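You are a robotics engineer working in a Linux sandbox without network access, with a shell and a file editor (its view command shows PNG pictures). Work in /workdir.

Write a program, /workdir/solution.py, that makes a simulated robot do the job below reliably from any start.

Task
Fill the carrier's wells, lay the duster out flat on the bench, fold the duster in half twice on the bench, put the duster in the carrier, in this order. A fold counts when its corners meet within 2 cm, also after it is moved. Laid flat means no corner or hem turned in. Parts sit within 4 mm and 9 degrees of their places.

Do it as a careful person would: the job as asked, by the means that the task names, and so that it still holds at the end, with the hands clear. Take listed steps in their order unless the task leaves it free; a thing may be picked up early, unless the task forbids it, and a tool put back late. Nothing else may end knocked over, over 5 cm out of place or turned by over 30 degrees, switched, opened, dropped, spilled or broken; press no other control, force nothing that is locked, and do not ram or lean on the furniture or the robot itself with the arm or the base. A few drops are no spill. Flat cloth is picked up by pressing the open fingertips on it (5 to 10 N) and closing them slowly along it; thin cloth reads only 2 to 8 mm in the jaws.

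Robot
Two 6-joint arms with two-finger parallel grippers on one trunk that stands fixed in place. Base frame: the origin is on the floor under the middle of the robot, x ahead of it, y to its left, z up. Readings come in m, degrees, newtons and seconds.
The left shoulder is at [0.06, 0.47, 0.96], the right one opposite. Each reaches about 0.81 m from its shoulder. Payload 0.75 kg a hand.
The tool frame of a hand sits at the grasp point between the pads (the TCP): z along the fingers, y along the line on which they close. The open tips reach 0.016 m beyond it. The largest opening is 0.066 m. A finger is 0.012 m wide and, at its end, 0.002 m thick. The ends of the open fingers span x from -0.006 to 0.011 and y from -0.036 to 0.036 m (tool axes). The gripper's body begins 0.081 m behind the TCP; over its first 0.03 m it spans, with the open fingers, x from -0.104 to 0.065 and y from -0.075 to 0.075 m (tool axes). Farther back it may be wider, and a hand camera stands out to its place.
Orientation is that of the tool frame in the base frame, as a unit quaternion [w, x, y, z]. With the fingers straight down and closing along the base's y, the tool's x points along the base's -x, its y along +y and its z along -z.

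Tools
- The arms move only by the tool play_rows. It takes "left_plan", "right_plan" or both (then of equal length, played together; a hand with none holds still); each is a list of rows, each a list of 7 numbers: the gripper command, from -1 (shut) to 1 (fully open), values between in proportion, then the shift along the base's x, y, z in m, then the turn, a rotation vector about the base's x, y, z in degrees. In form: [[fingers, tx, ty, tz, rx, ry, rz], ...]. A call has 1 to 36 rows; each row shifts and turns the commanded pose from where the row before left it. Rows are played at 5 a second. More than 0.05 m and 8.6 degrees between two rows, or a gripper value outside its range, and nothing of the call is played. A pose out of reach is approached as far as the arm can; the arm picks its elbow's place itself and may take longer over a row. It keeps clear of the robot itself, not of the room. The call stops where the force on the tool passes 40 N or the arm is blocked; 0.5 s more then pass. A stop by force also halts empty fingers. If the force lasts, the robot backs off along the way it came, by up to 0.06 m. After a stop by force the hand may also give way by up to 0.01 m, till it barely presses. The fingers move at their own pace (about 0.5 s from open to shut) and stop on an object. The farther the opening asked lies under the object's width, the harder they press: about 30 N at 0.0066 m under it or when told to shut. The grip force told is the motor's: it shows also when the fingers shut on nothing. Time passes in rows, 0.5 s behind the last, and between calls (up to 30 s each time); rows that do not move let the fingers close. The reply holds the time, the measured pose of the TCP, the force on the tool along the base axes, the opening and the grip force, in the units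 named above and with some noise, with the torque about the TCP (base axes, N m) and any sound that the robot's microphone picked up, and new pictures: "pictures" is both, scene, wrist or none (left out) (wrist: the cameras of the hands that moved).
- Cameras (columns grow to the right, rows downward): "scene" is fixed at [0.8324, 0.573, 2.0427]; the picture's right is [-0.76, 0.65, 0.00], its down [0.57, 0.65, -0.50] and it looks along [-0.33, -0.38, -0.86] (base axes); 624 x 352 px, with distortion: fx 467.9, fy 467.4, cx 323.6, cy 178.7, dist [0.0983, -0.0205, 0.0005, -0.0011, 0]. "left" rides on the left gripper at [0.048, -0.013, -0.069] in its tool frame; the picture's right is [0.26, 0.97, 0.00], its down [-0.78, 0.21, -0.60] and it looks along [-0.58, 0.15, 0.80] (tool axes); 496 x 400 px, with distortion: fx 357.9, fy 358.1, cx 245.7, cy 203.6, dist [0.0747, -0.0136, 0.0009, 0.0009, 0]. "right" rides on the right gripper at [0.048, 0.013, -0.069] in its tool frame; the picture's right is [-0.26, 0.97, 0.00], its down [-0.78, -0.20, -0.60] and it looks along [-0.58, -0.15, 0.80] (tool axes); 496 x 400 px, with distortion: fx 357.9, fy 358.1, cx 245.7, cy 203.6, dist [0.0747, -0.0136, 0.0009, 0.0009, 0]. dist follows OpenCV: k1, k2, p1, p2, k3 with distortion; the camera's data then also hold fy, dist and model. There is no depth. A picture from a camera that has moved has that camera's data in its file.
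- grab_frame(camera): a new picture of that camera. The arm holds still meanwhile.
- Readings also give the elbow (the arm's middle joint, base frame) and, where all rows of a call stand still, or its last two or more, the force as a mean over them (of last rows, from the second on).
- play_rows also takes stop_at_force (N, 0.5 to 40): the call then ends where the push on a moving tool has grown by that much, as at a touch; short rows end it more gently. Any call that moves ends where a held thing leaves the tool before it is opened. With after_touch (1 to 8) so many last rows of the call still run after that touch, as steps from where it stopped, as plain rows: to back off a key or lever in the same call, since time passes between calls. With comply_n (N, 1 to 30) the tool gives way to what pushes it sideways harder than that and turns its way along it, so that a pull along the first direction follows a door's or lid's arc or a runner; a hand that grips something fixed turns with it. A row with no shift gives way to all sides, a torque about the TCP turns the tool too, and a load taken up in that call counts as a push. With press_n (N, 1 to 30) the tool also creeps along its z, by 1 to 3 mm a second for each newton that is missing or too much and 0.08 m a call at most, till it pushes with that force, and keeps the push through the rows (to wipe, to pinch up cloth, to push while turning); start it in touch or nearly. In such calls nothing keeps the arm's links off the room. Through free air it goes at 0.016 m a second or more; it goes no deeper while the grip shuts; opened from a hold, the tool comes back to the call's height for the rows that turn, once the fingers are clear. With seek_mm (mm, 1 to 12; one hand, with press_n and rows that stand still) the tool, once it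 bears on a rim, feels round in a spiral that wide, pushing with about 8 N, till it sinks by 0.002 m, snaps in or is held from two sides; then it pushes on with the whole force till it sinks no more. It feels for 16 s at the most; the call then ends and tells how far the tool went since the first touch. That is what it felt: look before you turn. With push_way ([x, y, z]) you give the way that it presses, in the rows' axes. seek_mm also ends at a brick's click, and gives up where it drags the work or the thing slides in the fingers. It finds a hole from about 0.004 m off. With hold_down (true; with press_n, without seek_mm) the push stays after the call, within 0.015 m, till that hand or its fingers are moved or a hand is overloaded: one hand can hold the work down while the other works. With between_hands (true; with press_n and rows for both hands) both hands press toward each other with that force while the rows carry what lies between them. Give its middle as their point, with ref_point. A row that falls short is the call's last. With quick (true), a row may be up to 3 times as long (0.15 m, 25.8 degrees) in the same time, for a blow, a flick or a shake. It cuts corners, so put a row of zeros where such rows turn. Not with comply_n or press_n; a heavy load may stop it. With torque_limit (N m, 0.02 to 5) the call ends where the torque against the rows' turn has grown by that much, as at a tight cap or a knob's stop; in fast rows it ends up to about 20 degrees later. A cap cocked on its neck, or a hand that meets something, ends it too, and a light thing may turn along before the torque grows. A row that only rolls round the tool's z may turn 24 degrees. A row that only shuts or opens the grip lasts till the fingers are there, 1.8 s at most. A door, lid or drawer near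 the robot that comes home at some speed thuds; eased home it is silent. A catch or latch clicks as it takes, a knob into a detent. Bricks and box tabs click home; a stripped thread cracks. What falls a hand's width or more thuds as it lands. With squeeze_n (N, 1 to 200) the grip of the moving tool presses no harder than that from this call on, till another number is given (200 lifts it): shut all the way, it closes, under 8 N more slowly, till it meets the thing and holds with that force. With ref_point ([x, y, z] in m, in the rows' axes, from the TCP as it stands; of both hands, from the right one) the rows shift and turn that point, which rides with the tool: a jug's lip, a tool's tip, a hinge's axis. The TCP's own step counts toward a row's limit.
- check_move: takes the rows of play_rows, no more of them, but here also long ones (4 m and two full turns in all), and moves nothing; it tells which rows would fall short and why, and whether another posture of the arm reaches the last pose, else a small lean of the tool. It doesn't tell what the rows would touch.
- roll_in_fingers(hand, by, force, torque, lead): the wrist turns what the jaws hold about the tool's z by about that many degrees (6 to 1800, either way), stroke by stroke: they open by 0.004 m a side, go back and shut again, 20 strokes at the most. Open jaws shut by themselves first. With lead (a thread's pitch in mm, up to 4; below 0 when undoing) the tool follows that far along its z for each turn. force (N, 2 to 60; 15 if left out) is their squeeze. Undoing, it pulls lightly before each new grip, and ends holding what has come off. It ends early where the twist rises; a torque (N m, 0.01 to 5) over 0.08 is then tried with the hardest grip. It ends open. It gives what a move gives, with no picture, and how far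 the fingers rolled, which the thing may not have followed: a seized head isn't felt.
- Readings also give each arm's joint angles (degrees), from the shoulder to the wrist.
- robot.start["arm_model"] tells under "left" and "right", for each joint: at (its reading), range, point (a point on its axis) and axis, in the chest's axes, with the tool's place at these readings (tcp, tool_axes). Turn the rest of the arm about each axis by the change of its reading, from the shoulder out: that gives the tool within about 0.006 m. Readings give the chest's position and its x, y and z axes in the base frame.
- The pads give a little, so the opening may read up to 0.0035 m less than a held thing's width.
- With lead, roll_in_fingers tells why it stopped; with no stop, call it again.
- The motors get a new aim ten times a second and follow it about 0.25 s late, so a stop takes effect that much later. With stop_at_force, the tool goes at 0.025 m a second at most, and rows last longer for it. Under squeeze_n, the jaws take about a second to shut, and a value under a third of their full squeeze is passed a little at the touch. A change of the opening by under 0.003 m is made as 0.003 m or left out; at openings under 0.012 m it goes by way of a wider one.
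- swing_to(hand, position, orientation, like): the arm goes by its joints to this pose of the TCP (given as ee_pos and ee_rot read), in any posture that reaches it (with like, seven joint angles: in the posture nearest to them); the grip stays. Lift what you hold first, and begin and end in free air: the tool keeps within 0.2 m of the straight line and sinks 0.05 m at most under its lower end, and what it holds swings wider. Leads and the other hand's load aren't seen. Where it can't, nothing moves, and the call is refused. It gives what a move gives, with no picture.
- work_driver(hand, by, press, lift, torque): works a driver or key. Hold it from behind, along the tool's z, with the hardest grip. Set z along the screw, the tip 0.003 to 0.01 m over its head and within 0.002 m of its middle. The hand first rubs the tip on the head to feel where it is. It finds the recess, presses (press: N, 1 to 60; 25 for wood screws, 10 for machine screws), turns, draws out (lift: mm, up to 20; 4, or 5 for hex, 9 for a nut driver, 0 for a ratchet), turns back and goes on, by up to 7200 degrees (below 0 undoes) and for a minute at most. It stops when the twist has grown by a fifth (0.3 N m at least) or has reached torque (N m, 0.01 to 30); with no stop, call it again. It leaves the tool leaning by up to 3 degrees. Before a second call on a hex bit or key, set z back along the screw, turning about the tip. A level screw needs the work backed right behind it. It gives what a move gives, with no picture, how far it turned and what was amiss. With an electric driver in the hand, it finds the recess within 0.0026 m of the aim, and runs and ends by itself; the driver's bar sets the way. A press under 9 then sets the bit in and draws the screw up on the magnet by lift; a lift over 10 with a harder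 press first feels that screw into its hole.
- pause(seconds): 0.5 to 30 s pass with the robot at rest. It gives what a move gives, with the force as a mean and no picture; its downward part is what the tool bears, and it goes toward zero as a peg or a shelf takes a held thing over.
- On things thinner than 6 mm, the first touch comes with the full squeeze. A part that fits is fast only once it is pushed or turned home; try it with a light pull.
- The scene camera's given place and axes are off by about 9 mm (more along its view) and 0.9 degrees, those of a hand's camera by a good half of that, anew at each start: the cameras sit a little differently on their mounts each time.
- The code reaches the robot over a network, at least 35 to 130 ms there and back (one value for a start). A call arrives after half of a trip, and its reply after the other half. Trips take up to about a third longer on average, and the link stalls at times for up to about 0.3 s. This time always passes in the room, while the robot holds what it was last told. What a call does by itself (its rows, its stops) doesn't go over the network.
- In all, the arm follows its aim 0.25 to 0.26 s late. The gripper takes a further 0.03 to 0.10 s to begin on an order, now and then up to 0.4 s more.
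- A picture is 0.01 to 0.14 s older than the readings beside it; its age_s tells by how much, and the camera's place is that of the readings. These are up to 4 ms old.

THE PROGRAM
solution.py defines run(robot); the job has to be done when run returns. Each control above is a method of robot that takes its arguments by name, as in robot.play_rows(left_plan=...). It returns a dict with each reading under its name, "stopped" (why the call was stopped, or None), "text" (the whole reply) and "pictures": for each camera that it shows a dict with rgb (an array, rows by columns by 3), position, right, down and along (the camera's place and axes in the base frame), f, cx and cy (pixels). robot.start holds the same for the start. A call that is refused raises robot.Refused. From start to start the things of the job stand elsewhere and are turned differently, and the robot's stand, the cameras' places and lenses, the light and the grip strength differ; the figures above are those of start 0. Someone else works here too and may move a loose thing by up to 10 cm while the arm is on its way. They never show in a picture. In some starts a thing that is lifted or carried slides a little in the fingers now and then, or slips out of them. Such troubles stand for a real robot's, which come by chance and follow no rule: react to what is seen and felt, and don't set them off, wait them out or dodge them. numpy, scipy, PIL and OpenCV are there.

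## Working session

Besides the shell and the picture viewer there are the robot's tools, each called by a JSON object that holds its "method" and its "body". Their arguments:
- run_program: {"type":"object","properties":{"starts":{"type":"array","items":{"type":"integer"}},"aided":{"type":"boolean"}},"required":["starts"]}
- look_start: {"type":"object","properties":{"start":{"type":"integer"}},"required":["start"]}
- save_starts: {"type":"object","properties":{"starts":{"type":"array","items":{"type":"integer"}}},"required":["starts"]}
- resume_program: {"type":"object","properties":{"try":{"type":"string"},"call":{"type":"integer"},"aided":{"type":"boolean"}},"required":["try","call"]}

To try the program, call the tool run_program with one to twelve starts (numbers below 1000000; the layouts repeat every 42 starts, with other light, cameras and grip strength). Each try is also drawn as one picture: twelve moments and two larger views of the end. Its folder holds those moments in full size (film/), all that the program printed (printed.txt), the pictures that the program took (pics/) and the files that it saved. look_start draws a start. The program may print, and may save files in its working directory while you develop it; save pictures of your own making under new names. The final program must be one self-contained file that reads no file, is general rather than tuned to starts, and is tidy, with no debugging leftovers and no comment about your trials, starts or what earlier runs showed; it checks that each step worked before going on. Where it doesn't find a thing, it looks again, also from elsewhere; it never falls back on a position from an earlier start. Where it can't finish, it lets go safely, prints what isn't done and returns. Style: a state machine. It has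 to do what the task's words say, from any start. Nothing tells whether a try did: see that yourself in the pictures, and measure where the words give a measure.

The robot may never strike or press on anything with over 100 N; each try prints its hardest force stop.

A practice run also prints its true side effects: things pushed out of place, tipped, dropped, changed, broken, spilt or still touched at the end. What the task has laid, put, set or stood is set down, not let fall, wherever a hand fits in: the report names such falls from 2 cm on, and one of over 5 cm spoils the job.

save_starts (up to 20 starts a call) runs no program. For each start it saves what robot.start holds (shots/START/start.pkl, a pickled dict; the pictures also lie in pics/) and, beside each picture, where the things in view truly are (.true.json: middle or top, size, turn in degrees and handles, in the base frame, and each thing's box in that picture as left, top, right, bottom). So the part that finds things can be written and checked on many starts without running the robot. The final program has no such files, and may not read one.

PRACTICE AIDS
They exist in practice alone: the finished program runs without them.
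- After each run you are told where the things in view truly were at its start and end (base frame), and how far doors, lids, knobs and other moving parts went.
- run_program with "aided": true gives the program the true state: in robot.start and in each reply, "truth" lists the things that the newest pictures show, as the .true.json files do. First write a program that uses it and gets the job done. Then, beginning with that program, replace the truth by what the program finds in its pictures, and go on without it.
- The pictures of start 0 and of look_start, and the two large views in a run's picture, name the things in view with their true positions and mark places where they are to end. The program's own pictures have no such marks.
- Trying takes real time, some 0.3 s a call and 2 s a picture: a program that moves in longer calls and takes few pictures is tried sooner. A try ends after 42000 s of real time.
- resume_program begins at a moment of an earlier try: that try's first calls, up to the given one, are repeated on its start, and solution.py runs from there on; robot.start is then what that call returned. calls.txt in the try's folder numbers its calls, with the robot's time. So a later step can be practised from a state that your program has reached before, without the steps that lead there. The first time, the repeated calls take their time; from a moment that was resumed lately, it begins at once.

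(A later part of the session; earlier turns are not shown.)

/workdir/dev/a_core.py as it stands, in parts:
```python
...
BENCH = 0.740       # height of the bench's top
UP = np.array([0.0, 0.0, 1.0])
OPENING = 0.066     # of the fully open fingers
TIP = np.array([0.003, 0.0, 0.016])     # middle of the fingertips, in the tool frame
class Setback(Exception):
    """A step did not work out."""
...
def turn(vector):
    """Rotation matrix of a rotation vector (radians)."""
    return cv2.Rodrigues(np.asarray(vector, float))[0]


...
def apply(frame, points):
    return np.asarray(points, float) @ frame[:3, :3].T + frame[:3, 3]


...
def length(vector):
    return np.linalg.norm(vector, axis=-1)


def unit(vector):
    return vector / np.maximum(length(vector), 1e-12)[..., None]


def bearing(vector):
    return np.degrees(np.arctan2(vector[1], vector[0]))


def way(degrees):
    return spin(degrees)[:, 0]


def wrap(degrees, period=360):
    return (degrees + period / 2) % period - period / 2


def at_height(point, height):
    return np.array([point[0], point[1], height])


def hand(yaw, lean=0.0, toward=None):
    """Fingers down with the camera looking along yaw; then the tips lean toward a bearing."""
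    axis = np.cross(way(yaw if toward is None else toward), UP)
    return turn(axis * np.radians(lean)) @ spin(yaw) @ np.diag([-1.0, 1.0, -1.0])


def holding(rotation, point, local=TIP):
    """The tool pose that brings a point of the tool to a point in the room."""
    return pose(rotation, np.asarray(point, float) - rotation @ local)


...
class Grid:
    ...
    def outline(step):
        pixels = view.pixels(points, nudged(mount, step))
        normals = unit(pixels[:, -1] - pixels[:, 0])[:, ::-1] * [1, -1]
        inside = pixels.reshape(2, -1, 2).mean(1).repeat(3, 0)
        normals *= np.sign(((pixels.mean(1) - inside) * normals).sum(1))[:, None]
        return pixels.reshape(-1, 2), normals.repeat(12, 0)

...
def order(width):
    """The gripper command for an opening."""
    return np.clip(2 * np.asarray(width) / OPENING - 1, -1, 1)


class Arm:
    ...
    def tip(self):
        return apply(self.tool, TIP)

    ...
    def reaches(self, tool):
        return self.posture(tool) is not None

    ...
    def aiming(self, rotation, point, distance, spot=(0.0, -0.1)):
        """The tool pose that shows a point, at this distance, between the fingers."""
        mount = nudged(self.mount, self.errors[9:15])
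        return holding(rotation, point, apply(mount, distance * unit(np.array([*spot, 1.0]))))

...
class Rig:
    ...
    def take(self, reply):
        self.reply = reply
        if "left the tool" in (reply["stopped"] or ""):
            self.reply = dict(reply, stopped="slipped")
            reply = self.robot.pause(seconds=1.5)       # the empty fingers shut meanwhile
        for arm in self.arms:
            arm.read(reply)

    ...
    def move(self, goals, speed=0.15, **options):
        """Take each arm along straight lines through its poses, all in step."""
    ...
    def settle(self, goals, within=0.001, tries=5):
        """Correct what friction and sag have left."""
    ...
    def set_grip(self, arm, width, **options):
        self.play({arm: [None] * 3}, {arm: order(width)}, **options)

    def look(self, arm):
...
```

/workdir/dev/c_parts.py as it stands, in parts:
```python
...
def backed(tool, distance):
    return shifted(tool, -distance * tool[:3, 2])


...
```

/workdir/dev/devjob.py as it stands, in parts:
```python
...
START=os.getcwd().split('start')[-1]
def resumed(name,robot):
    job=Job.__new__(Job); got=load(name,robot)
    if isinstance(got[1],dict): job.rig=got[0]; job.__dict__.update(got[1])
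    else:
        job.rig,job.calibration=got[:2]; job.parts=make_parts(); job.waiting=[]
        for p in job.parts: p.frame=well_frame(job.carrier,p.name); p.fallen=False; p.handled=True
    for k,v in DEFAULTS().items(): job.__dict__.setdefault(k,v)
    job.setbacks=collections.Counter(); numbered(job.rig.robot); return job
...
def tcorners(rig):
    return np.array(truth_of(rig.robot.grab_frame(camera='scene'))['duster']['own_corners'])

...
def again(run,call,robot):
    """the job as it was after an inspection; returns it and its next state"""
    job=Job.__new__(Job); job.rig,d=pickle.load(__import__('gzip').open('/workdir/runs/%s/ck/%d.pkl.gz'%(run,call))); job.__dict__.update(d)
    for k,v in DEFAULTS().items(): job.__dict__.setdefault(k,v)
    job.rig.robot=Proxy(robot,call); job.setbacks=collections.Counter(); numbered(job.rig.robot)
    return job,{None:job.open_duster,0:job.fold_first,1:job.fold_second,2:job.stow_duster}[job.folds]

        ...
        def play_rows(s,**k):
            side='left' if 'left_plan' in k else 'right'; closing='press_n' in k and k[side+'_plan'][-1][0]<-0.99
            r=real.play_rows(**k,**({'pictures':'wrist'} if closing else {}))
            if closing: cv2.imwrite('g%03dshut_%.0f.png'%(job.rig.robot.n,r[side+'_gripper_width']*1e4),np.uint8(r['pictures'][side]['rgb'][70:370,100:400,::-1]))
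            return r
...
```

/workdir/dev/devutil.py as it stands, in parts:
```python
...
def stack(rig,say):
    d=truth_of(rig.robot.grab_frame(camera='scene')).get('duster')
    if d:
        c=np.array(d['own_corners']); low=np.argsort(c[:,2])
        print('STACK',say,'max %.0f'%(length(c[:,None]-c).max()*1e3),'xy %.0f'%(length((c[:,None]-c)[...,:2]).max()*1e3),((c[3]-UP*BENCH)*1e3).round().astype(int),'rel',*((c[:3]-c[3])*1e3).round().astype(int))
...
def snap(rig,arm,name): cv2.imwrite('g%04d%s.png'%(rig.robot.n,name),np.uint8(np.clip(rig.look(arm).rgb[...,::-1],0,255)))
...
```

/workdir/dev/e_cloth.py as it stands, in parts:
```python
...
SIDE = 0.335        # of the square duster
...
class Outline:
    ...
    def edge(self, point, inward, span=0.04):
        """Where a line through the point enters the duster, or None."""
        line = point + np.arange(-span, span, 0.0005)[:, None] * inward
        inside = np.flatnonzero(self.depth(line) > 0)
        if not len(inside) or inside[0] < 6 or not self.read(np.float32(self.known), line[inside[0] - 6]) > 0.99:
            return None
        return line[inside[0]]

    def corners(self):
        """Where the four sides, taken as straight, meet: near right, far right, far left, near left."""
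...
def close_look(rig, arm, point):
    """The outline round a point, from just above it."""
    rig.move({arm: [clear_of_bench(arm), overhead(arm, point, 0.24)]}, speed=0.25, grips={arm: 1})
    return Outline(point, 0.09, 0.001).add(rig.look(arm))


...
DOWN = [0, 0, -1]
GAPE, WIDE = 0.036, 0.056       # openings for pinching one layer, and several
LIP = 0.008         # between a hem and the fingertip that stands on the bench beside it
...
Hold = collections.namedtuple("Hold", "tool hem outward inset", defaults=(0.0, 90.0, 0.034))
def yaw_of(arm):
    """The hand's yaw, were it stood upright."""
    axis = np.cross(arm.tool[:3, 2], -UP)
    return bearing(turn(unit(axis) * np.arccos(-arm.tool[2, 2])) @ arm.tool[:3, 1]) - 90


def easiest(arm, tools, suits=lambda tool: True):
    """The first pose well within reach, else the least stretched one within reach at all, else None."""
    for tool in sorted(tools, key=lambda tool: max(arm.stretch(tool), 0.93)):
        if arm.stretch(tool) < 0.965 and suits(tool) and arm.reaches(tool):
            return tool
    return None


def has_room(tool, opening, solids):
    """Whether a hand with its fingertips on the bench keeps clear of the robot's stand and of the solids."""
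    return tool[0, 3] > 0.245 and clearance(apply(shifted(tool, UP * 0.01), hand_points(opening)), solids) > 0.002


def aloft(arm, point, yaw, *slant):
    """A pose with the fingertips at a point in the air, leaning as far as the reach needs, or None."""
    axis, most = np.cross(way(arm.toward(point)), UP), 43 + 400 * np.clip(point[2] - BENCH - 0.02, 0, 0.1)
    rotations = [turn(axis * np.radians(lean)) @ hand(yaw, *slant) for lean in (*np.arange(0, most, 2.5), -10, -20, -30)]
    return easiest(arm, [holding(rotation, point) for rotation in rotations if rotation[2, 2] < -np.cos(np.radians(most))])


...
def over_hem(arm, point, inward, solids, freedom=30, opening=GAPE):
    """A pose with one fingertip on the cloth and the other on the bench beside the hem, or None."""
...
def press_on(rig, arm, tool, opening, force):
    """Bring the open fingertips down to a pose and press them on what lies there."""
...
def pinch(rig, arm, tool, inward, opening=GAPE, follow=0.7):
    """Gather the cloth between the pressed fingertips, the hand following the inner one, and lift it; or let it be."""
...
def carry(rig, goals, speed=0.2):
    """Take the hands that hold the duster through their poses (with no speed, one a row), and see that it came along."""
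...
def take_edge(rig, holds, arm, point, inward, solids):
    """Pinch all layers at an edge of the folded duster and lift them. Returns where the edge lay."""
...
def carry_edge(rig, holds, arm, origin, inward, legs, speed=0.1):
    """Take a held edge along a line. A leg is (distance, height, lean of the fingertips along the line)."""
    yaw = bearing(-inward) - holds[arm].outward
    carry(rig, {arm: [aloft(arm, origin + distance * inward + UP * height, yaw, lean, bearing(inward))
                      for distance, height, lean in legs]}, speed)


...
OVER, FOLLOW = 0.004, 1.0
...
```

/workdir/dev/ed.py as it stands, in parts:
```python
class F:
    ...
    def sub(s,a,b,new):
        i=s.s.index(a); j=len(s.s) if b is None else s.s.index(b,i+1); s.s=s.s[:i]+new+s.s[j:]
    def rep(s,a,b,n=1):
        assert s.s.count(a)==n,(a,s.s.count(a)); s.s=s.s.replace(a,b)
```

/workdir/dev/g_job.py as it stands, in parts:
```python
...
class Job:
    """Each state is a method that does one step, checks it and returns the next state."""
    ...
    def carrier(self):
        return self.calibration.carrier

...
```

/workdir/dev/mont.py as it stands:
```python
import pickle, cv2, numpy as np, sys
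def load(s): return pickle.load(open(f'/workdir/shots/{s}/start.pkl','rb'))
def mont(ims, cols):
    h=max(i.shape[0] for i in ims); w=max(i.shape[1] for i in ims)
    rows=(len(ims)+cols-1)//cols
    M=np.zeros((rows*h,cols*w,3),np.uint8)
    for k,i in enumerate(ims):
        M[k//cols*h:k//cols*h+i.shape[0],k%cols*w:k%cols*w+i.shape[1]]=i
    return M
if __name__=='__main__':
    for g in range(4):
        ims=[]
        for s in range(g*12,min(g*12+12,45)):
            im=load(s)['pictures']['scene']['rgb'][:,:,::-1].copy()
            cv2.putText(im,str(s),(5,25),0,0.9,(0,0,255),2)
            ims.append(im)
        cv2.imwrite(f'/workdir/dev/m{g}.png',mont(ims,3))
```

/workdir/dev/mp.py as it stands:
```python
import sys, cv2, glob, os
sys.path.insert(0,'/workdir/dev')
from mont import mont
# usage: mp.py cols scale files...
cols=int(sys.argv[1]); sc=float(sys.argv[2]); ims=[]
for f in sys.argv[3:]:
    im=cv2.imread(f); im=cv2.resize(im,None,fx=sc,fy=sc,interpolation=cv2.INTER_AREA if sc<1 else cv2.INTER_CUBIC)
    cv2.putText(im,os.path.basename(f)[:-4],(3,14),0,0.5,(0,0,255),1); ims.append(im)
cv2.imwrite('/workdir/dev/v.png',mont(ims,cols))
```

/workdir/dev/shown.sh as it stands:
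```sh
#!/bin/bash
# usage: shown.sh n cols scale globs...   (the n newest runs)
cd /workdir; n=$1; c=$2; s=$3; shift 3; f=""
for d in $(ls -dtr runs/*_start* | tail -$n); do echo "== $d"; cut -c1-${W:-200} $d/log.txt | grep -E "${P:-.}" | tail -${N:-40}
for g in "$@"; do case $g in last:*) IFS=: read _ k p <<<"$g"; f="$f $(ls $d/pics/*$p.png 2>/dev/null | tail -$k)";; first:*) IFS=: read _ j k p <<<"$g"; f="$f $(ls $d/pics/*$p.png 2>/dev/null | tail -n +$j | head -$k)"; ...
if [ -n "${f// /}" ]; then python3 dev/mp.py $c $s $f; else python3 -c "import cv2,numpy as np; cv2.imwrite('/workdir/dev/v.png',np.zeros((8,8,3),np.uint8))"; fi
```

```bash
cd /workdir; ls runs/128_start13 | head -30; python3 dev/mp.py 3 1 runs/128_start13/top_*.png runs/127_start13/top_*.png | tail -1
```

```text
calls.txt
ck
film
film.png
g0482edge.png
g0487low.png
g0507edge.png
g0529edge.png
log.txt
near_0436_tip.png
near_0444_tip.png
near_0456_hem.png
near_0457_hem.png
near_0459_hem.png
near_0460_hem.png
near_0485_hem.png
outl
pics
printed.txt
solution.py
top_0472_1.png
top_0496_2.png
top_0517_2.png
top_0537_inNone.png
views
```

View /workdir/dev/v.png

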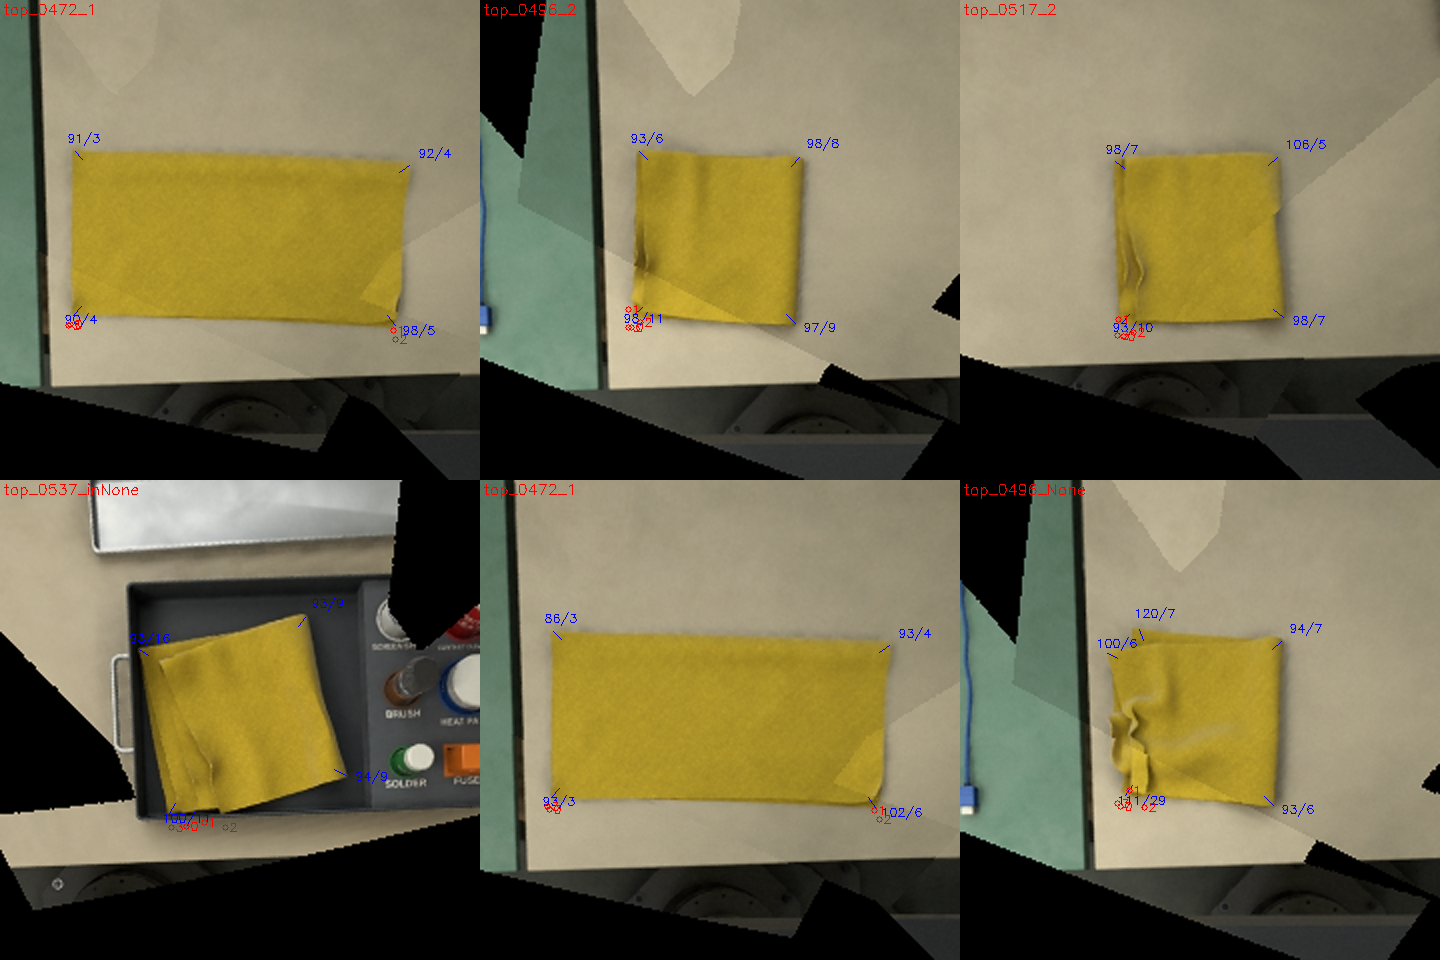

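```bash
cd /workdir; cat > solution.py <<'E'
import sys; sys.path.insert(0,'/workdir/dev')
from devjob import *
@guarded
def run(robot):
    job=resumed({'0':'filledb_0'}.get(START,'filled_'+START),robot); job.patience=6
    job.fold_first=lambda:None
    job.run(job.inspect_duster)
E
```

```text
(no output)
```

{"method": "resume_program", "body": {"try": "065_start13", "call": 188, "aided": true}}

```text
start 13: the program ran to its end; ended at 296 s after 5 calls; force stops 0; side effects: none; picture: runs/135_start13/film.png
truly, at the start (base frame, m): screen spray middle [0.601, -0.429, 0.796], turned -87.0 degrees; contact cleaner middle [0.593, -0.299, 0.791], turned -87.0 degrees; dusting brush middle [0.585, -0.174, 0.784], turned -87.0 degrees; heat paste middle [0.605, -0.494, 0.767], turned -87.0 degrees; solder dispenser middle [0.597, -0.364, 0.775], turned -87.0 degrees; fuse pack middle [0.589, -0.234, 0.77], turned -87.0 degrees; duster middle [0.482, 0.097, 0.761], its own corners [[0.456, 0.102, 0.741], [0.404, 0.032, 0.761], [0.609, 0.074, 0.741], [0.515, 0.204, 0.742]], 24% lying open; bench top [0.582, -0.272, 0.74], turned -88.0 degrees; carrier top [0.395, -0.292, 0.744], turned -88.0 degrees; house-call carrier middle [0.397, -0.357, 0.757], turned -88.0 degrees; long steel tray middle [0.595, -0.334, 0.746], turned -87.0 degrees
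truly, at the end (base frame, m): screen spray middle [0.473, -0.434, 0.796], turned -135.0 degrees; contact cleaner middle [0.475, -0.498, 0.791], turned -103.0 degrees; dusting brush middle [0.404, -0.436, 0.784], turned -144.0 degrees; heat paste middle [0.407, -0.499, 0.767], turned 175.0 degrees; solder dispenser middle [0.335, -0.439, 0.775], turned -95.0 degrees; fuse pack middle [0.336, -0.502, 0.77], turned -88.0 degrees; duster middle [0.482, 0.097, 0.761], its own corners [[0.456, 0.102, 0.741], [0.404, 0.032, 0.761], [0.609, 0.074, 0.741], [0.515, 0.204, 0.742]], 24% lying open; bench top [0.582, -0.272, 0.74], turned -88.0 degrees; carrier top [0.396, -0.292, 0.744], turned -88.0 degrees; house-call carrier middle [0.398, -0.357, 0.757], turned -88.0 degrees; folded blue t-shirt middle [0.484, -0.759, 0.769], turned -87.0 degrees; folded blue t-shirt middle [0.491, -0.766, 0.749], turned -90.0 degrees; long steel tray middle [0.595, -0.334, 0.746], turned -86.0 degrees
193 CRASH state = state() | File "/workdir/dev/g_job.py", line 150, in inspect_duster | checkpoint(self)  # DEV | File "/workdir/dev/devjob.py", line 26, in checkpoint | os.makedirs('ck',exist_ok=True); pickle.dump((rig,d),__import__('gzip').open('ck/%d.pkl.gz'%rob.n,'wb',1)); rig.robot=rob; rig.reply=rep | AttributeError: Can't get local object 'run.<locals>.<lambda>'
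```

```bash
cd /workdir; P='^[0-9]+ +([^c ]|c[^a])' W=150 N=70 dev/shown.sh 1 3 0.9 'top_*.png'
```

```text
== runs/135_start13
193    SHAPE area 0.0257 sides [148. 201. 206. 129.] corners [ -3. -28. -10. -35.] strays [-23. -19. -29. -29.] [ 8.  7. 12. 18.] at [0.4996 0.02  ]
193    TRUE open 0.24 top 0.809 pairs(01 12 23 30 02 13) [ 89. 210. 160. 118. 156. 206.] z [ 1. 21.  1.  2.]
```

View /workdir/dev/v.png

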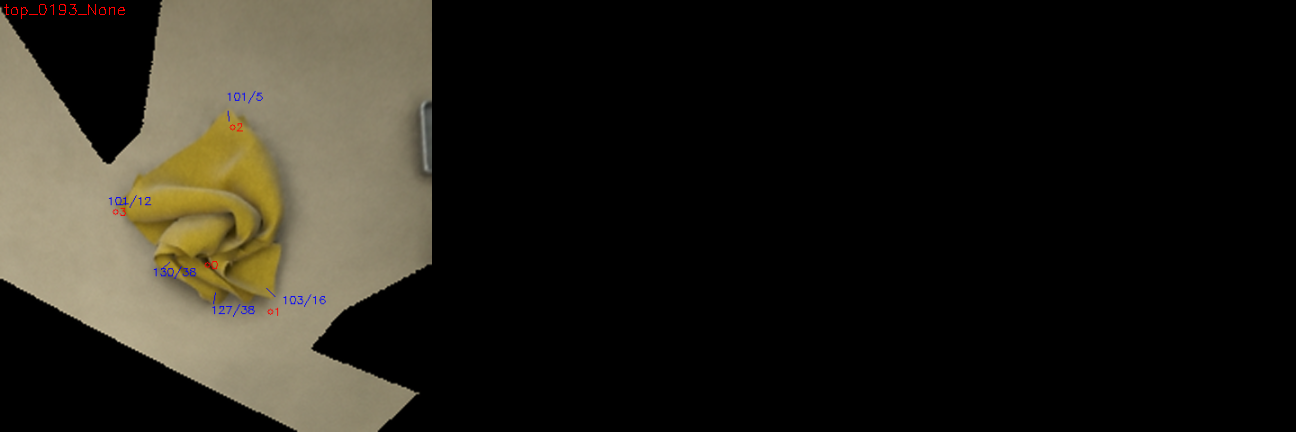

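```bash
cd /workdir; sed -i 's/job.fold_first=lambda:None/Job.fold_first=lambda s:None/' solution.py
```

```text
(no output)
```

{"method": "resume_program", "body": {"try": "065_start13", "call": 188, "aided": true}}

```text
start 13: the program ran to its end; ended at 387 s after 57 calls; force stops 0; side effects: none; picture: runs/136_start13/film.png
truly, at the start (base frame, m): screen spray middle [0.601, -0.429, 0.796], turned -87.0 degrees; contact cleaner middle [0.593, -0.299, 0.791], turned -87.0 degrees; dusting brush middle [0.585, -0.174, 0.784], turned -87.0 degrees; heat paste middle [0.605, -0.494, 0.767], turned -87.0 degrees; solder dispenser middle [0.597, -0.364, 0.775], turned -87.0 degrees; fuse pack middle [0.589, -0.234, 0.77], turned -87.0 degrees; duster middle [0.482, 0.097, 0.761], its own corners [[0.456, 0.102, 0.741], [0.404, 0.032, 0.761], [0.609, 0.074, 0.741], [0.515, 0.204, 0.742]], 24% lying open; bench top [0.582, -0.272, 0.74], turned -88.0 degrees; carrier top [0.395, -0.292, 0.744], turned -88.0 degrees; house-call carrier middle [0.397, -0.357, 0.757], turned -88.0 degrees; long steel tray middle [0.595, -0.334, 0.746], turned -87.0 degrees
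truly, at the end (base frame, m): screen spray middle [0.473, -0.434, 0.796], turned -135.0 degrees; contact cleaner middle [0.475, -0.498, 0.791], turned -103.0 degrees; dusting brush middle [0.404, -0.436, 0.784], turned -144.0 degrees; heat paste middle [0.407, -0.499, 0.767], turned 175.0 degrees; solder dispenser middle [0.335, -0.439, 0.775], turned -95.0 degrees; fuse pack middle [0.336, -0.502, 0.77], turned -88.0 degrees; duster middle [0.436, 0.165, 0.742], its own corners [[0.288, 0.35, 0.741], [0.257, 0.016, 0.741], [0.586, -0.007, 0.741], [0.617, 0.308, 0.743]], 97% lying open; bench top [0.582, -0.272, 0.74], turned -88.0 degrees; carrier top [0.396, -0.292, 0.744], turned -88.0 degrees; house-call carrier middle [0.398, -0.357, 0.757], turned -88.0 degrees; folded blue t-shirt middle [0.484, -0.759, 0.769], turned -87.0 degrees; folded blue t-shirt middle [0.491, -0.766, 0.749], turned -90.0 degrees; blue plug middle [0.29, 0.505, 0.746], turned -88.0 degrees; blue lead middle [0.421, 0.507, 0.743]; white plug middle [0.285, 0.56, 0.746], turned -88.0 degrees; long steel tray middle [0.595, -0.334, 0.746], turned -86.0 degrees
```

```bash
cd /workdir; P='^[0-9]+ +([^cS ]|c[^a]|S[^H])' W=130 N=70 dev/shown.sh 1 3 0.9 'top_*.png'
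```

```text
== runs/136_start13
193    TRUE open 0.24 top 0.809 pairs(01 12 23 30 02 13) [ 89. 210. 160. 118. 156. 206.] z [ 1. 21.  1.  2.]
193 STATE folds None t=295
193    CHOICE 5.1: 100 101 pull 100
193    CHOICE 5.9: 101 100 pull 101
193    CHOICE 6.4: 103 101 pull None
201    PINCH l t=308 tip [0.607 0.076 0.756] lean 35 str 0.92 F [ 6.9 -3.7 -1.8] w 2.4  
208    TRUE open 0.34 top 0.798 pairs(01 12 23 30 02 13) [ 93. 184. 274. 163. 218. 244.] z [ 1. 21.  7.  2.]
208 STATE folds None t=321
208    CHOICE 2.5: 80 94 pull None
208    CHOICE 4.2: 94 80 pull 94
208    CHOICE 5.2: 80 112 pull None
217    PINCH r t=340 tip [ 0.443 -0.095  0.759] lean 3 str 0.86 F [ 0.   0.7 -3.3] w 2.4  
225    PINCH l t=352 tip [0.61  0.068 0.76 ] lean 40 str 0.91 F [ 5.5 -5.8 -3.6] w 1.8  
228    SPAN 0.237 gain 0.011 pull -1.4
229    SPAN 0.248 gain 0.012 pull -1.6
230    SPAN 0.260 gain 0.011 pull -1.9
231    SPAN 0.272 gain 0.012 pull -1.8
234    release at 0.310 0.025
245    TRUE open 0.97 top 0.757 pairs(01 12 23 30 02 13) [335. 330. 317. 332. 465. 464.] z [1. 1. 1. 3.]
245 STATE folds 0 t=387
```

View /workdir/dev/v.png

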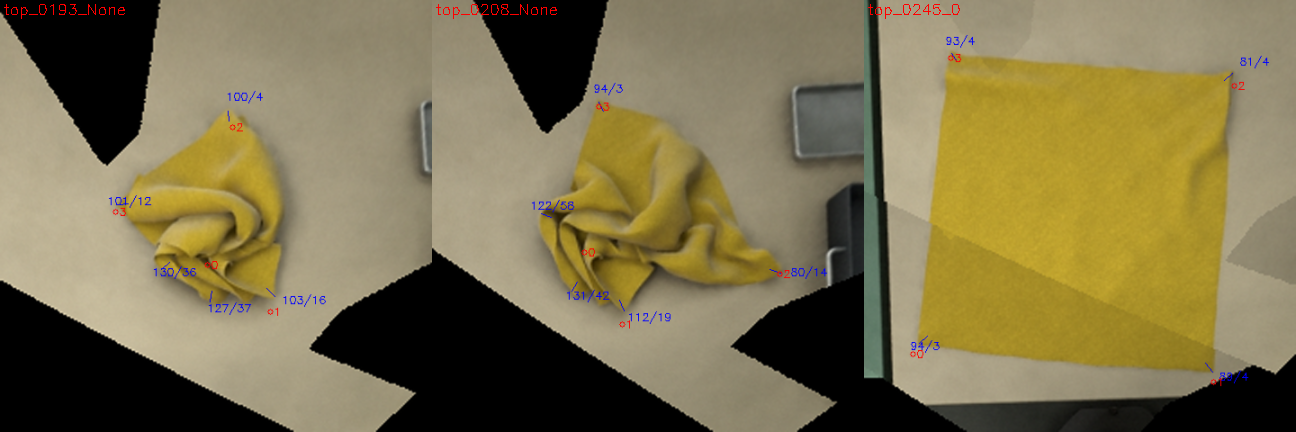

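```bash
cd /workdir; cat > solution.py <<'E'
import sys; sys.path.insert(0,'/workdir/dev')
from x_pack import *
@guarded
def run(robot):
    job,st=again('127_start13',472,robot); rig=job.rig; L=rig.left; q=job.outline.corners()
    def say(s):
        c=tcorners(rig); print(s,'tip',((L.tip-UP*BENCH)*1e3).round(),'c2',((c[2]-UP*BENCH)*1e3).round(),'c1-c2',((c[1]-c[2])*1e3).round(),'c0-c3',((c[0]-c[3])*1e3).round())
    say('start'); print(q)
    for k,(yaw,lean) in enumerate(((-45,0),(-10,20))):
        T=L.aiming(hand(yaw,lean),q[0]+[0.01,0.01,0],0.15,(0.0,-0.2)); print(L.reaches(T),apply(T,TIP)); rig.move({L:T}); snap(rig,L,'a')
    X=unit(q[1]-q[0]); Y=np.cross(UP,X); out=-unit(Y+0.4*X)
    for z in (0.009,0.006):
        P=[aloft(L,q[0]+0.004*X-d*out+UP*h,bearing(out)+90,15,bearing(out)) for d,h in ((0.06,0.05),(0.06,z),(-0.015,z),(-0.015,0.06))]
        rig.move({L:P[:2]},speed=0.08,grips={L:-1}); rig.settle({L:P[1]},0.0015); say('down'); rig.move({L:P[2]},speed=0.05); say('out'); rig.move({L:[P[3],T]},grips={L:1}); snap(rig,L,'b'); say('off')
E
```

```text
(no output)
```

{"method": "resume_program", "body": {"try": "127_start13", "call": 472, "aided": true}}

```text
start 13: the program ran to its end; ended at 811 s after 24 calls; force stops 0; side effects: none; picture: runs/137_start13/film.png
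truly, at the start (base frame, m): screen spray middle [0.601, -0.429, 0.796], turned -87.0 degrees; contact cleaner middle [0.593, -0.299, 0.791], turned -87.0 degrees; dusting brush middle [0.585, -0.174, 0.784], turned -87.0 degrees; heat paste middle [0.605, -0.494, 0.767], turned -87.0 degrees; solder dispenser middle [0.597, -0.364, 0.775], turned -87.0 degrees; fuse pack middle [0.589, -0.234, 0.77], turned -87.0 degrees; duster middle [0.482, 0.097, 0.761], its own corners [[0.456, 0.102, 0.741], [0.404, 0.032, 0.761], [0.609, 0.074, 0.741], [0.515, 0.204, 0.742]], 24% lying open; bench top [0.582, -0.272, 0.74], turned -88.0 degrees; carrier top [0.395, -0.292, 0.744], turned -88.0 degrees; house-call carrier middle [0.397, -0.357, 0.757], turned -88.0 degrees; long steel tray middle [0.595, -0.334, 0.746], turned -87.0 degrees
truly, at the end (base frame, m): screen spray middle [0.473, -0.434, 0.796], turned -135.0 degrees; contact cleaner middle [0.475, -0.498, 0.791], turned -103.0 degrees; dusting brush middle [0.404, -0.436, 0.784], turned -144.0 degrees; heat paste middle [0.407, -0.499, 0.767], turned 175.0 degrees; solder dispenser middle [0.335, -0.439, 0.775], turned -95.0 degrees; fuse pack middle [0.336, -0.502, 0.77], turned -88.0 degrees; duster middle [0.364, 0.169, 0.742], its own corners [[0.286, 0.336, 0.746], [0.284, 0.007, 0.751], [0.281, 0.008, 0.741], [0.289, 0.338, 0.741]], 51% lying open; bench top [0.582, -0.272, 0.74], turned -88.0 degrees; carrier top [0.396, -0.292, 0.744], turned -88.0 degrees; house-call carrier middle [0.398, -0.357, 0.757], turned -88.0 degrees; folded blue t-shirt middle [0.484, -0.759, 0.769], turned -87.0 degrees; folded blue t-shirt middle [0.491, -0.766, 0.749], turned -90.0 degrees; long steel tray middle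 [0.595, -0.334, 0.746], turned -86.0 degrees
```

```bash
cd /workdir; W=130 N=70 dev/shown.sh 1 2 1 'g*.png'
```

```text
== runs/137_start13
473 start tip [283. 318. 370.] c2 [283.  22.   1.] c1-c2 [ 9.  5. 13.] c0-c3 [-3. -2.  5.]
473 [[0.2957 0.0199 0.74  ]
 [0.4622 0.0124 0.74  ]
 [0.4725 0.3485 0.74  ]
 [0.3056 0.3522 0.74  ]]
473 True [0.2899 0.0383 0.7911]
475 True [0.2717 0.0305 0.7822]
480 down tip [325.  74.   8.] c2 [283.  22.   1.] c1-c2 [ 9.  5. 13.] c0-c3 [-3. -2.  5.]
482 out tip [294.   7.   9.] c2 [283.  22.   1.] c1-c2 [ 8.  4. 11.] c0-c3 [-3. -2.  5.]
485 off tip [270.  30.  42.] c2 [283.  23.   1.] c1-c2 [ 9.  4. 13.] c0-c3 [-3. -2.  5.]
491 down tip [324.  74.   7.] c2 [283.  22.   1.] c1-c2 [ 9.  5. 12.] c0-c3 [-3. -2.  5.]
493 out tip [294.   8.   4.] c2 [276.   1.   1.] c1-c2 [ 6. -2.  1.] c0-c3 [-3. -2.  5.]
496 off tip [272.  28.  40.] c2 [281.   8.   1.] c1-c2 [ 3. -1. 10.] c0-c3 [-3. -2.  5.]
```

View /workdir/dev/v.png

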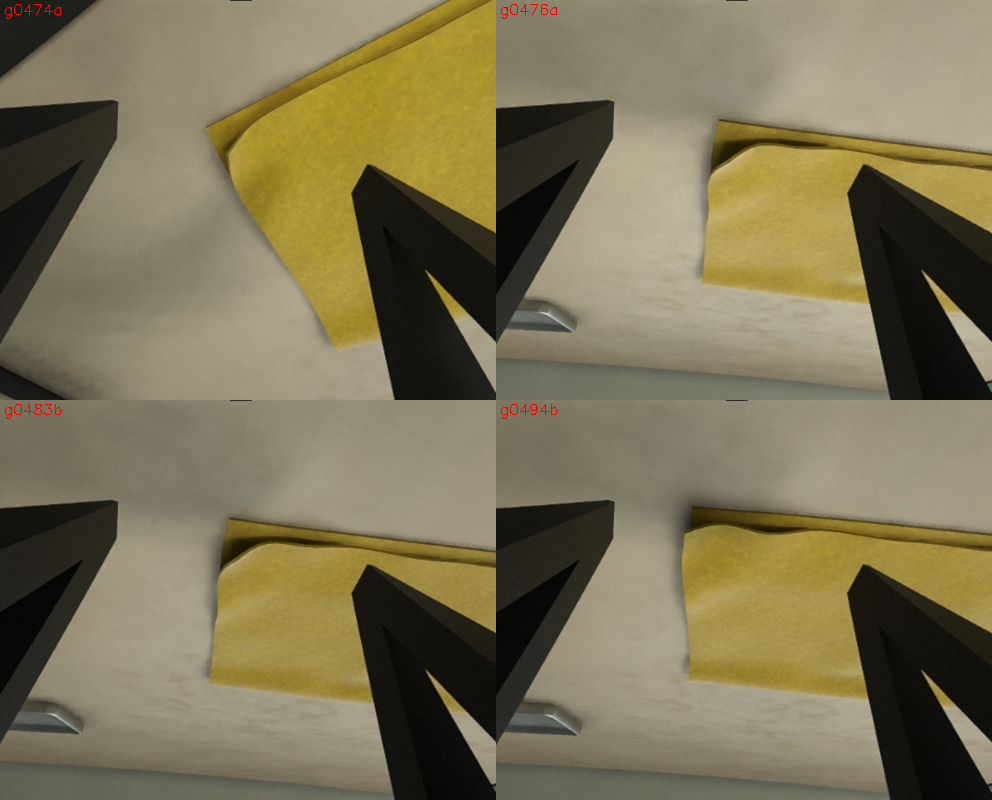

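```bash
cd /workdir/dev; sed -n 90,100p a_core.py; cp e_cloth.py old/e_cloth_c10.py; cp g_job.py old/g_job_c10.py; cat > /tmp/e.py <<'E'
from ed import F
with F('e_cloth') as f:
    f.sub('GAPE, WIDE = ','LIP = ','''GAPE = 0.036        # the opening for letting go
''')
    f.rep('''# Where a hold was taken,''','''# A way to pinch: the opening, how closely the hand follows the inner finger, and by how many degrees it tilts onto
# the outer finger at first and at last.
Pinch = collections.namedtuple("Pinch", "opening follow tilt rock")
ONE_PLY, TWO_PLY, CREASE = Pinch(0.036, 0.7, 3.2, 3.2), Pinch(0.056, 1.0, 3.2, 3.2), Pinch(0.06, 1.0, 6.2, 15.0)

# Where a hold was taken,''')
    f.sub('def aloft(','def hand_solid','''def aloft(arm, point, rotation):
    """A pose with the fingertips at a point in the air, leaning out of a rotation as far as the reach needs, or None."""
    axis, most = np.cross(way(arm.toward(point)), UP), 43 + 400 * np.clip(point[2] - BENCH - 0.02, 0, 0.1)
    rotations = [turn(axis * np.radians(lean)) @ rotation for lean in (*np.arange(0, most, 2.5), -10, -20, -30)]
    return easiest(arm, [holding(rotation, point) for rotation in rotations if rotation[2, 2] < -np.cos(np.radians(most))])


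def tilted(rotation, toward, degrees):
    """The rotation with the fingertips pointing that much farther along a level direction."""
    return turn(np.cross(toward, UP) * np.radians(degrees)) @ rotation


def clear_of_bench(arm, height=0.12):
    raised = aloft(arm, at_height(arm.tip, BENCH + height), hand(yaw_of(arm))) if arm.tip[2] < BENCH + height else arm.tool
    return backed(arm.tool, height) if raised is None else raised


''')
    f.sub('def over_hem(','def over_corner','''def over_hem(arm, point, inward, solids, style, freedom=20):
    """A pose with one fingertip on the cloth and the other on the bench beside the hem, or None."""
    toward, tools = arm.toward(point), []
    for change, lean in itertools.product(sorted(range(-freedom, freedom + 1, 10), key=abs), (*range(0, 46, 5), -15)):
        closing = way(bearing(inward) + change)
        rotation = tilted(hand(toward + wrap(bearing(closing) + 90 - toward, 180), lean), closing, style.tilt)
        tools.append(holding(rotation, point + (style.opening / 2 - LIP) * closing))
    return easiest(arm, tools, lambda tool: has_room(tool, style.opening, solids)
                   and arm.reaches(pinching(tool, inward, style, 0.01)))


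def pinching(tool, inward, style, width):
    """The pose of a hand that began its pinch at this one, when its fingers have come to that width."""
    side = np.sign(tool[:3, 1] @ inward)
    closing, inner = side * unit(at_height(tool[:3, 1], 0)), TIP + (0, side * width / 2, 0)
    rotation = tilted(tool[:3, :3], closing, min(style.tilt * style.opening / width, style.rock) - style.tilt)
    return holding(rotation, apply(tool, inner) + style.follow * (style.opening - width) / 2 * closing, inner)


''')
    f.rep('along, solids, 20)','along, solids, ONE_PLY)')
    f.rep('across, solids), across, along','across, solids, ONE_PLY, 30), across, along')
    f.sub('def pinch(rig','    arm.grip = -1.0','''def pinch(rig, arm, tool, inward, style):
    """Gather the cloth between the pressed fingertips and lift it; if none is caught, smooth it out again."""
    press_on(rig, arm, tool, style.opening, 7)
    widths = np.r_[np.arange(style.opening, 0.006, -0.005), 0, 0]
    tools = [pinching(tool, inward, style, max(width, 0.004)) for width in widths]
    rows = [np.r_[order(width), step[3:], np.degrees(step[:3])].tolist()
            for width, step in zip(widths[1:], map(gap, tools, tools[1:]))]
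    rig.take(rig.robot.play_rows(**{arm.side + "_plan": rows}, press_n=7, push_way=DOWN))
''')
    f.rep('UP * 0.012 + 0.012 * closing','0.012 * (UP + inward)')
    f.rep('outward=bearing(-closing)','outward=bearing(-inward)')
    f.rep('if pinch(rig, arm, tool, inward):','if pinch(rig, arm, tool, inward, ONE_PLY):')
    f.rep('- UP * down, yaw_of(arm), lean, outward)','- UP * down, hand(yaw_of(arm), lean, outward))')
    f.rep('aloft(arm, point, hem - holds[arm].hem)','aloft(arm, point, hand(hem - holds[arm].hem))')
    f.rep('aloft(arm, spot, arm.toward(spot))','aloft(arm, spot, hand(arm.toward(spot)))')
    f.rep('np.zeros(3), opening=OPENING)','unit(at_height(tool[:3, 1], 0)), Pinch(OPENING, 0, 0, 0))')
    f.rep('aloft(arm, point, yaw_of(arm)) for','aloft(arm, point, hand(yaw_of(arm))) for')
    f.rep('ahead + side * 90 - holds[arm].hem, lean, ahead + side * toward))','hand(ahead + side * 90 - holds[arm].hem, lean, ahead + side * toward)))')
    f.sub('def take_edge(','    view = rig.look(arm)\n    pixels','''def take_edge(rig, holds, arm, point, inward, solids, style):
    """Pinch all layers at an edge of the folded duster and lift them. Returns where the edge lay."""
    point = close_look(rig, arm, point).edge(point, inward)
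    if point is None:
        raise Setback("the duster's edge is no longer where it was seen")
    tool = over_hem(arm, point, inward, solids, style)
    if not pinch(rig, arm, tool, inward, style):
        raise Setback("the fingers got no hold of the duster")
    holds[arm] = Hold(tool, outward=bearing(-inward) - bearing(tool[:3, 1]) + 90)
    carry_edge(rig, holds, arm, point, inward, [(0.075, 0.068, style.rock - 3)], speed=0.08)
''')
    f.sub('    yaw = bearing(-inward) - holds','def fold_strip','''    level = hand(bearing(-inward) - holds[arm].outward, -np.degrees(np.arcsin(holds[arm].tool[2, 0])))
    carry(rig, {arm: [aloft(arm, origin + distance * inward + UP * height, tilted(level, inward, lean))
                      for distance, height, lean in legs]}, speed)


''')
    f.rep('take_edge(rig, holds, arm, right, along, solids))','take_edge(rig, holds, arm, right, along, solids, TWO_PLY))')
    f.rep('-0.043 + OVER','-0.039')
    f.rep('''OVER, FOLLOW = 0.004, 1.0


''','')
    s=f.s if hasattr(f,'s') else None
E
cat ed.py
```

```text
def hand(yaw, lean=0.0, toward=None):
    """Fingers down with the camera looking along yaw; then the tips lean toward a bearing."""
    axis = np.cross(way(yaw if toward is None else toward), UP)
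    return turn(axis * np.radians(lean)) @ spin(yaw) @ np.diag([-1.0, 1.0, -1.0])


def holding(rotation, point, local=TIP):
    """The tool pose that brings a point of the tool to a point in the room."""
    return pose(rotation, np.asarray(point, float) - rotation @ local)


class F:
    def __init__(s,name): s.p='/workdir/dev/'+name+'.py'; s.s=open(s.p).read()
    def __enter__(s): return s
    def __exit__(s,e,*a):
        if e is None: open(s.p,'w').write(s.s)
    def sub(s,a,b,new):
        i=s.s.index(a); j=len(s.s) if b is None else s.s.index(b,i+1); s.s=s.s[:i]+new+s.s[j:]
    def rep(s,a,b,n=1):
        assert s.s.count(a)==n,(a,s.s.count(a)); s.s=s.s.replace(a,b)
```

```bash
cd /workdir/dev; cat >> /tmp/e.py <<'E'
    f.sub('def draw_closer(',None,'''def put_crease(rig, holds, arm, goal, inward, legs):
    """Draw the folded duster along a line till its held crease falls out at a goal, and let go."""
    carry_edge(rig, holds, arm, goal, inward, legs + [(0.035, 0.017, 3)], speed=0.07)
    rig.set_grip(arm, GAPE)
    carry_edge(rig, holds, arm, goal, inward, [(0.023, 0.022, -10), (0.008, 0.04, -15), (0.008, 0.12, -15)], speed=0.08)
    holds.clear()


def draw_closer(rig, holds, crease, inward, carrier, solids):
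    """With the left hand, draw the folded duster by its crease to where the right hand can take it."""
    arm, behind = rig.left, carrier[:3, 1]
    for nearer in np.arange(0, 0.1, 0.01):
        goal = apply(carrier, (-nearer, 0.242, 0))
        goal = goal + behind * max(0.0, -0.045 - goal[1])
        if over_hem(rig.right, goal + 0.02 * behind, behind, solids, CREASE) is not None:
            break
    print('   GOAL', goal, nearer)  # DEV
    crease = take_edge(rig, holds, arm, crease, inward, solids, TWO_PLY)
    whole = length(crease - goal)
    put_crease(rig, holds, arm, goal, behind, [(0.05 + 0.6 * whole, 0.04, 10), (0.05, 0.03, 5)])


def stow_packet(rig, holds, crease, inward, carrier, solids):
    """With the right hand, draw the folded duster by its crease low over the wall, and lay it in the compartment."""
    arm, behind = rig.right, carrier[:3, 1]
    take_edge(rig, holds, arm, crease, inward, solids, CREASE)
    stack(rig, 'taken')  # DEV
    put_crease(rig, holds, arm, apply(carrier, COMPARTMENT) - (SIDE / 4 + 0.004) * behind, behind,
               [(0.258, 0.062, 15), (0.198, 0.055, 20), (0.158, 0.03, 20), (0.118, 0.018, 15)])
    stack(rig, 'STOWED')  # DEV
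''')
with F('g_job') as f:
    f.rep('solids, 20, WIDE)','solids, CREASE)')
E
python3 /tmp/e.py 2>&1 || PYTHONPATH=. python3 /tmp/e.py; python3 -m pyflakes e_cloth.py 2>/dev/null | grep -v "may be undefined" | head; grep -n "aloft(" e_cloth.py | cut -c1-140; cat t42.py; cd ..; cat > solution.py <<'E'
import sys; sys.path.insert(0,'/workdir/dev')
from devjob import *
@guarded
def run(robot):
    job,st=again('136_start13',245,robot); job.patience=6
    Job.open_duster=lambda s:None
    job.run(st)
E
```

```text
Traceback (most recent call last):
  File "/tmp/e.py", line 1, in <module>
    from ed import F
ModuleNotFoundError: No module named 'ed'
248:def aloft(arm, point, rotation):
261:    raised = aloft(arm, at_height(arm.tip, BENCH + height), hand(yaw_of(arm))) if arm.tip[2] < BENCH + height else arm.tool
375:        tools = [aloft(arm, arm.tip + out * way(outward) - UP * down, hand(yaw_of(arm), lean, outward)) for out, down, lean in STROKE]
427:    carry(rig, {arm: [aloft(arm, point, hand(hem - holds[arm].hem)) for point in points]})
435:        tool = aloft(arm, spot, hand(arm.toward(spot)))
452:    carry(rig, {arm: [aloft(arm, point, hand(yaw_of(arm))) for point in points]})
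467:            goals[arm].append(aloft(arm, apply(frame, (x, y + holds[rig.right].inset, z)),
615:    carry(rig, {arm: [aloft(arm, origin + distance * inward + UP * height, tilted(level, inward, lean))
import sys,pickle,glob; sys.path.insert(0,'/workdir/dev')
from devjob import *
lay=pickle.load(open('/workdir/ck/layouts.pkl','rb'))
start=pickle.load(open(glob.glob('/workdir/shots/*/start.pkl')[0],'rb'))
L,R=Arm('left',start),Arm('right',start)
for k in (0,8,21,32,20,23,12,15,13):
    c=lay[k]; S=carrier_solids(c); beside=apply(c,(0,0.229,0)); goal=np.array([min(beside[0],0.365),max(beside[1],0.01),BENCH]); out=[]
    for b in (88,93,98):
      for d in (-0.015,-0.007,0,0.007,0.015,0.025):
        T=over_hem(R,goal+d*way(b),way(b),S,20,WIDE); out.append('--' if T is None else '%d/%d'%(wrap(bearing(T[:3,1])-b,180),np.degrees(np.arccos(-T[2,2]))))
      out.append('|')
    print(k,goal[:2],*out)
```

{"method": "resume_program", "body": {"try": "136_start13", "call": 245, "aided": true}}

```text
start 13: the program ran to its end; ended at 559 s after 102 calls; force stops 0; side effects: none; picture: runs/138_start13/film.png
truly, at the start (base frame, m): screen spray middle [0.601, -0.429, 0.796], turned -87.0 degrees; contact cleaner middle [0.593, -0.299, 0.791], turned -87.0 degrees; dusting brush middle [0.585, -0.174, 0.784], turned -87.0 degrees; heat paste middle [0.605, -0.494, 0.767], turned -87.0 degrees; solder dispenser middle [0.597, -0.364, 0.775], turned -87.0 degrees; fuse pack middle [0.589, -0.234, 0.77], turned -87.0 degrees; duster middle [0.482, 0.097, 0.761], its own corners [[0.456, 0.102, 0.741], [0.404, 0.032, 0.761], [0.609, 0.074, 0.741], [0.515, 0.204, 0.742]], 24% lying open; bench top [0.582, -0.272, 0.74], turned -88.0 degrees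; carrier top [0.395, -0.292, 0.744], turned -88.0 degrees; house-call carrier middle [0.397, -0.357, 0.757], turned -88.0 degrees; long steel tray middle [0.595, -0.334, 0.746], turned -87.0 degrees
truly, at the end (base frame, m): screen spray middle [0.473, -0.434, 0.796], turned -135.0 degrees; contact cleaner middle [0.475, -0.498, 0.791], turned -103.0 degrees; dusting brush middle [0.404, -0.436, 0.784], turned -144.0 degrees; heat paste middle [0.407, -0.499, 0.767], turned 175.0 degrees; solder dispenser middle [0.335, -0.439, 0.775], turned -95.0 degrees; fuse pack middle [0.336, -0.502, 0.77], turned -88.0 degrees; duster middle [0.39, -0.314, 0.749], its own corners [[0.298, -0.246, 0.747], [0.309, -0.242, 0.75], [0.302, -0.259, 0.75], [0.297, -0.242, 0.745]], 26% lying open; bench top [0.582, -0.272, 0.74], turned -88.0 degrees; carrier top [0.396, -0.292, 0.744], turned -88.0 degrees; blue plug middle [0.29, 0.505, 0.746], turned -88.0 degrees; white plug middle [0.285, 0.56, 0.746], turned -88.0 degrees; yellow plug middle [0.292, 0.615, 0.746], turned -88.0 degrees; white lead middle [0.419, 0.562, 0.743]; blue lead middle [0.421, 0.507, 0.743]; yellow lead middle [0.417, 0.618, 0.743]; blue plug middle [0.552, 0.513, 0.746], turned -88.0 degrees
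```

```bash
cd /workdir; P='^[0-9]+ +([^c ]|c[^a])' W=150 N=70 dev/shown.sh 1 4 0.7 'top_*.png' 'g*.png'
```

```text
== runs/138_start13
254    PINCH r t=404 tip [0.281 0.036 0.763] lean 3 str 0.89 F [-0.8  0.9 -3.1] w 1.4  
262    PINCH l t=416 tip [0.301 0.319 0.763] lean 3 str 0.47 F [-0.3  0.  -3.2] w 1.8  
268    CORNER right -0.0004999999999999449 0.011500000000000052
269    CORNER left 0.01650000000000007 -0.0024999999999999467
281    SHAPE area 0.0559 sides [167. 334. 166. 333.] corners [-4. -2. -4. -3.] strays [-2. -3. -2. -2.] [5. 2. 4. 3.] at [0.2964 0.0391]
281    TRUE open 0.52 top 0.754 pairs(01 12 23 30 02 13) [328.   6. 334.   9. 332. 331.] z [9. 6. 5. 1.]
281 STATE folds 1 t=450
289    PINCH l t=464 tip [0.371 0.084 0.765] lean 3 str 0.84 F [ 0.3 -1.4 -3. ] w 4.3  
291    BEHIND 70 0
294    HEM left 6 [-0.0381  0.0065]
296 STACK low max 82 xy 77 [301 368   1] rel [ 2 -3  7] [ 22 -69  36] [ 18 -75  27]
305    SHAPE area 0.0286 sides [171. 165. 171. 167.] corners [-3. -3. -2. -6.] strays [-2. -2. -2. -2.] [2. 5. 3. 2.] at [0.302  0.2018]
305    TRUE open 0.27 top 0.759 pairs(01 12 23 30 02 13) [12.  6. 12.  3.  9. 15.] z [ 3.  9. 10.  1.]
305 STATE folds 2 t=486
306 STACK packet max 15 xy 12 [301 368   1] rel [ 2 -2  2] [12  2  8] [ 7 -2  9]
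306    GOAL [ 0.4007 -0.045   0.74  ] 0.0
314    PINCH l t=500 tip [0.39  0.242 0.765] lean 3 str 0.68 F [ 0.3 -0.2 -3.7] w 3.4  
316    BEHIND 70 0
327    SHAPE area 0.0286 sides [175. 159. 171. 170.] corners [-8. -2. -6. -4.] strays [-3. -4. -2. -4.] [7. 2. 2. 2.] at [ 0.312  -0.0422]
327    TRUE open 0.25 top 0.771 pairs(01 12 23 30 02 13) [10. 10. 10.  4.  7. 10.] z [3. 4. 6. 1.]
327 STATE folds 2 t=522
328 STACK packet max 10 xy 10 [308 126   1] rel [ 0 -3  2] [9 1 3] [ 4 -8  5]
337    PINCH r t=541 tip [0.398 0.026 0.763] lean 15 str 0.92 F [ 1.1  1.2 -3.2] w 3.2  
339    BEHIND 59 0
341 STACK taken max 18 xy 18 [294 133   1] rel [ 1 -2  2] [10  2  4] [  4 -15   6]
345 STACK STOWED max 18 xy 18 [ 297 -242    5] rel [ 1 -4  2] [12  0  5] [  5 -17   5]
347    SHAPE area 0.0297 sides [171. 171. 175. 172.] corners [-6.  0. -8. -3.] strays [-3. -6. -2. -2.] [3. 3. 2. 2.] at [ 0.3345 -0.4067]
347    TRUE open 0.26 top 0.773 pairs(01 12 23 30 02 13) [12. 18. 18.  5. 14. 13.] z [ 7. 10. 10.  5.]
347 IN [-0.0778 -0.1141  0.0917 -0.0915  0.0761  0.0789 -0.0972  0.0568]
```

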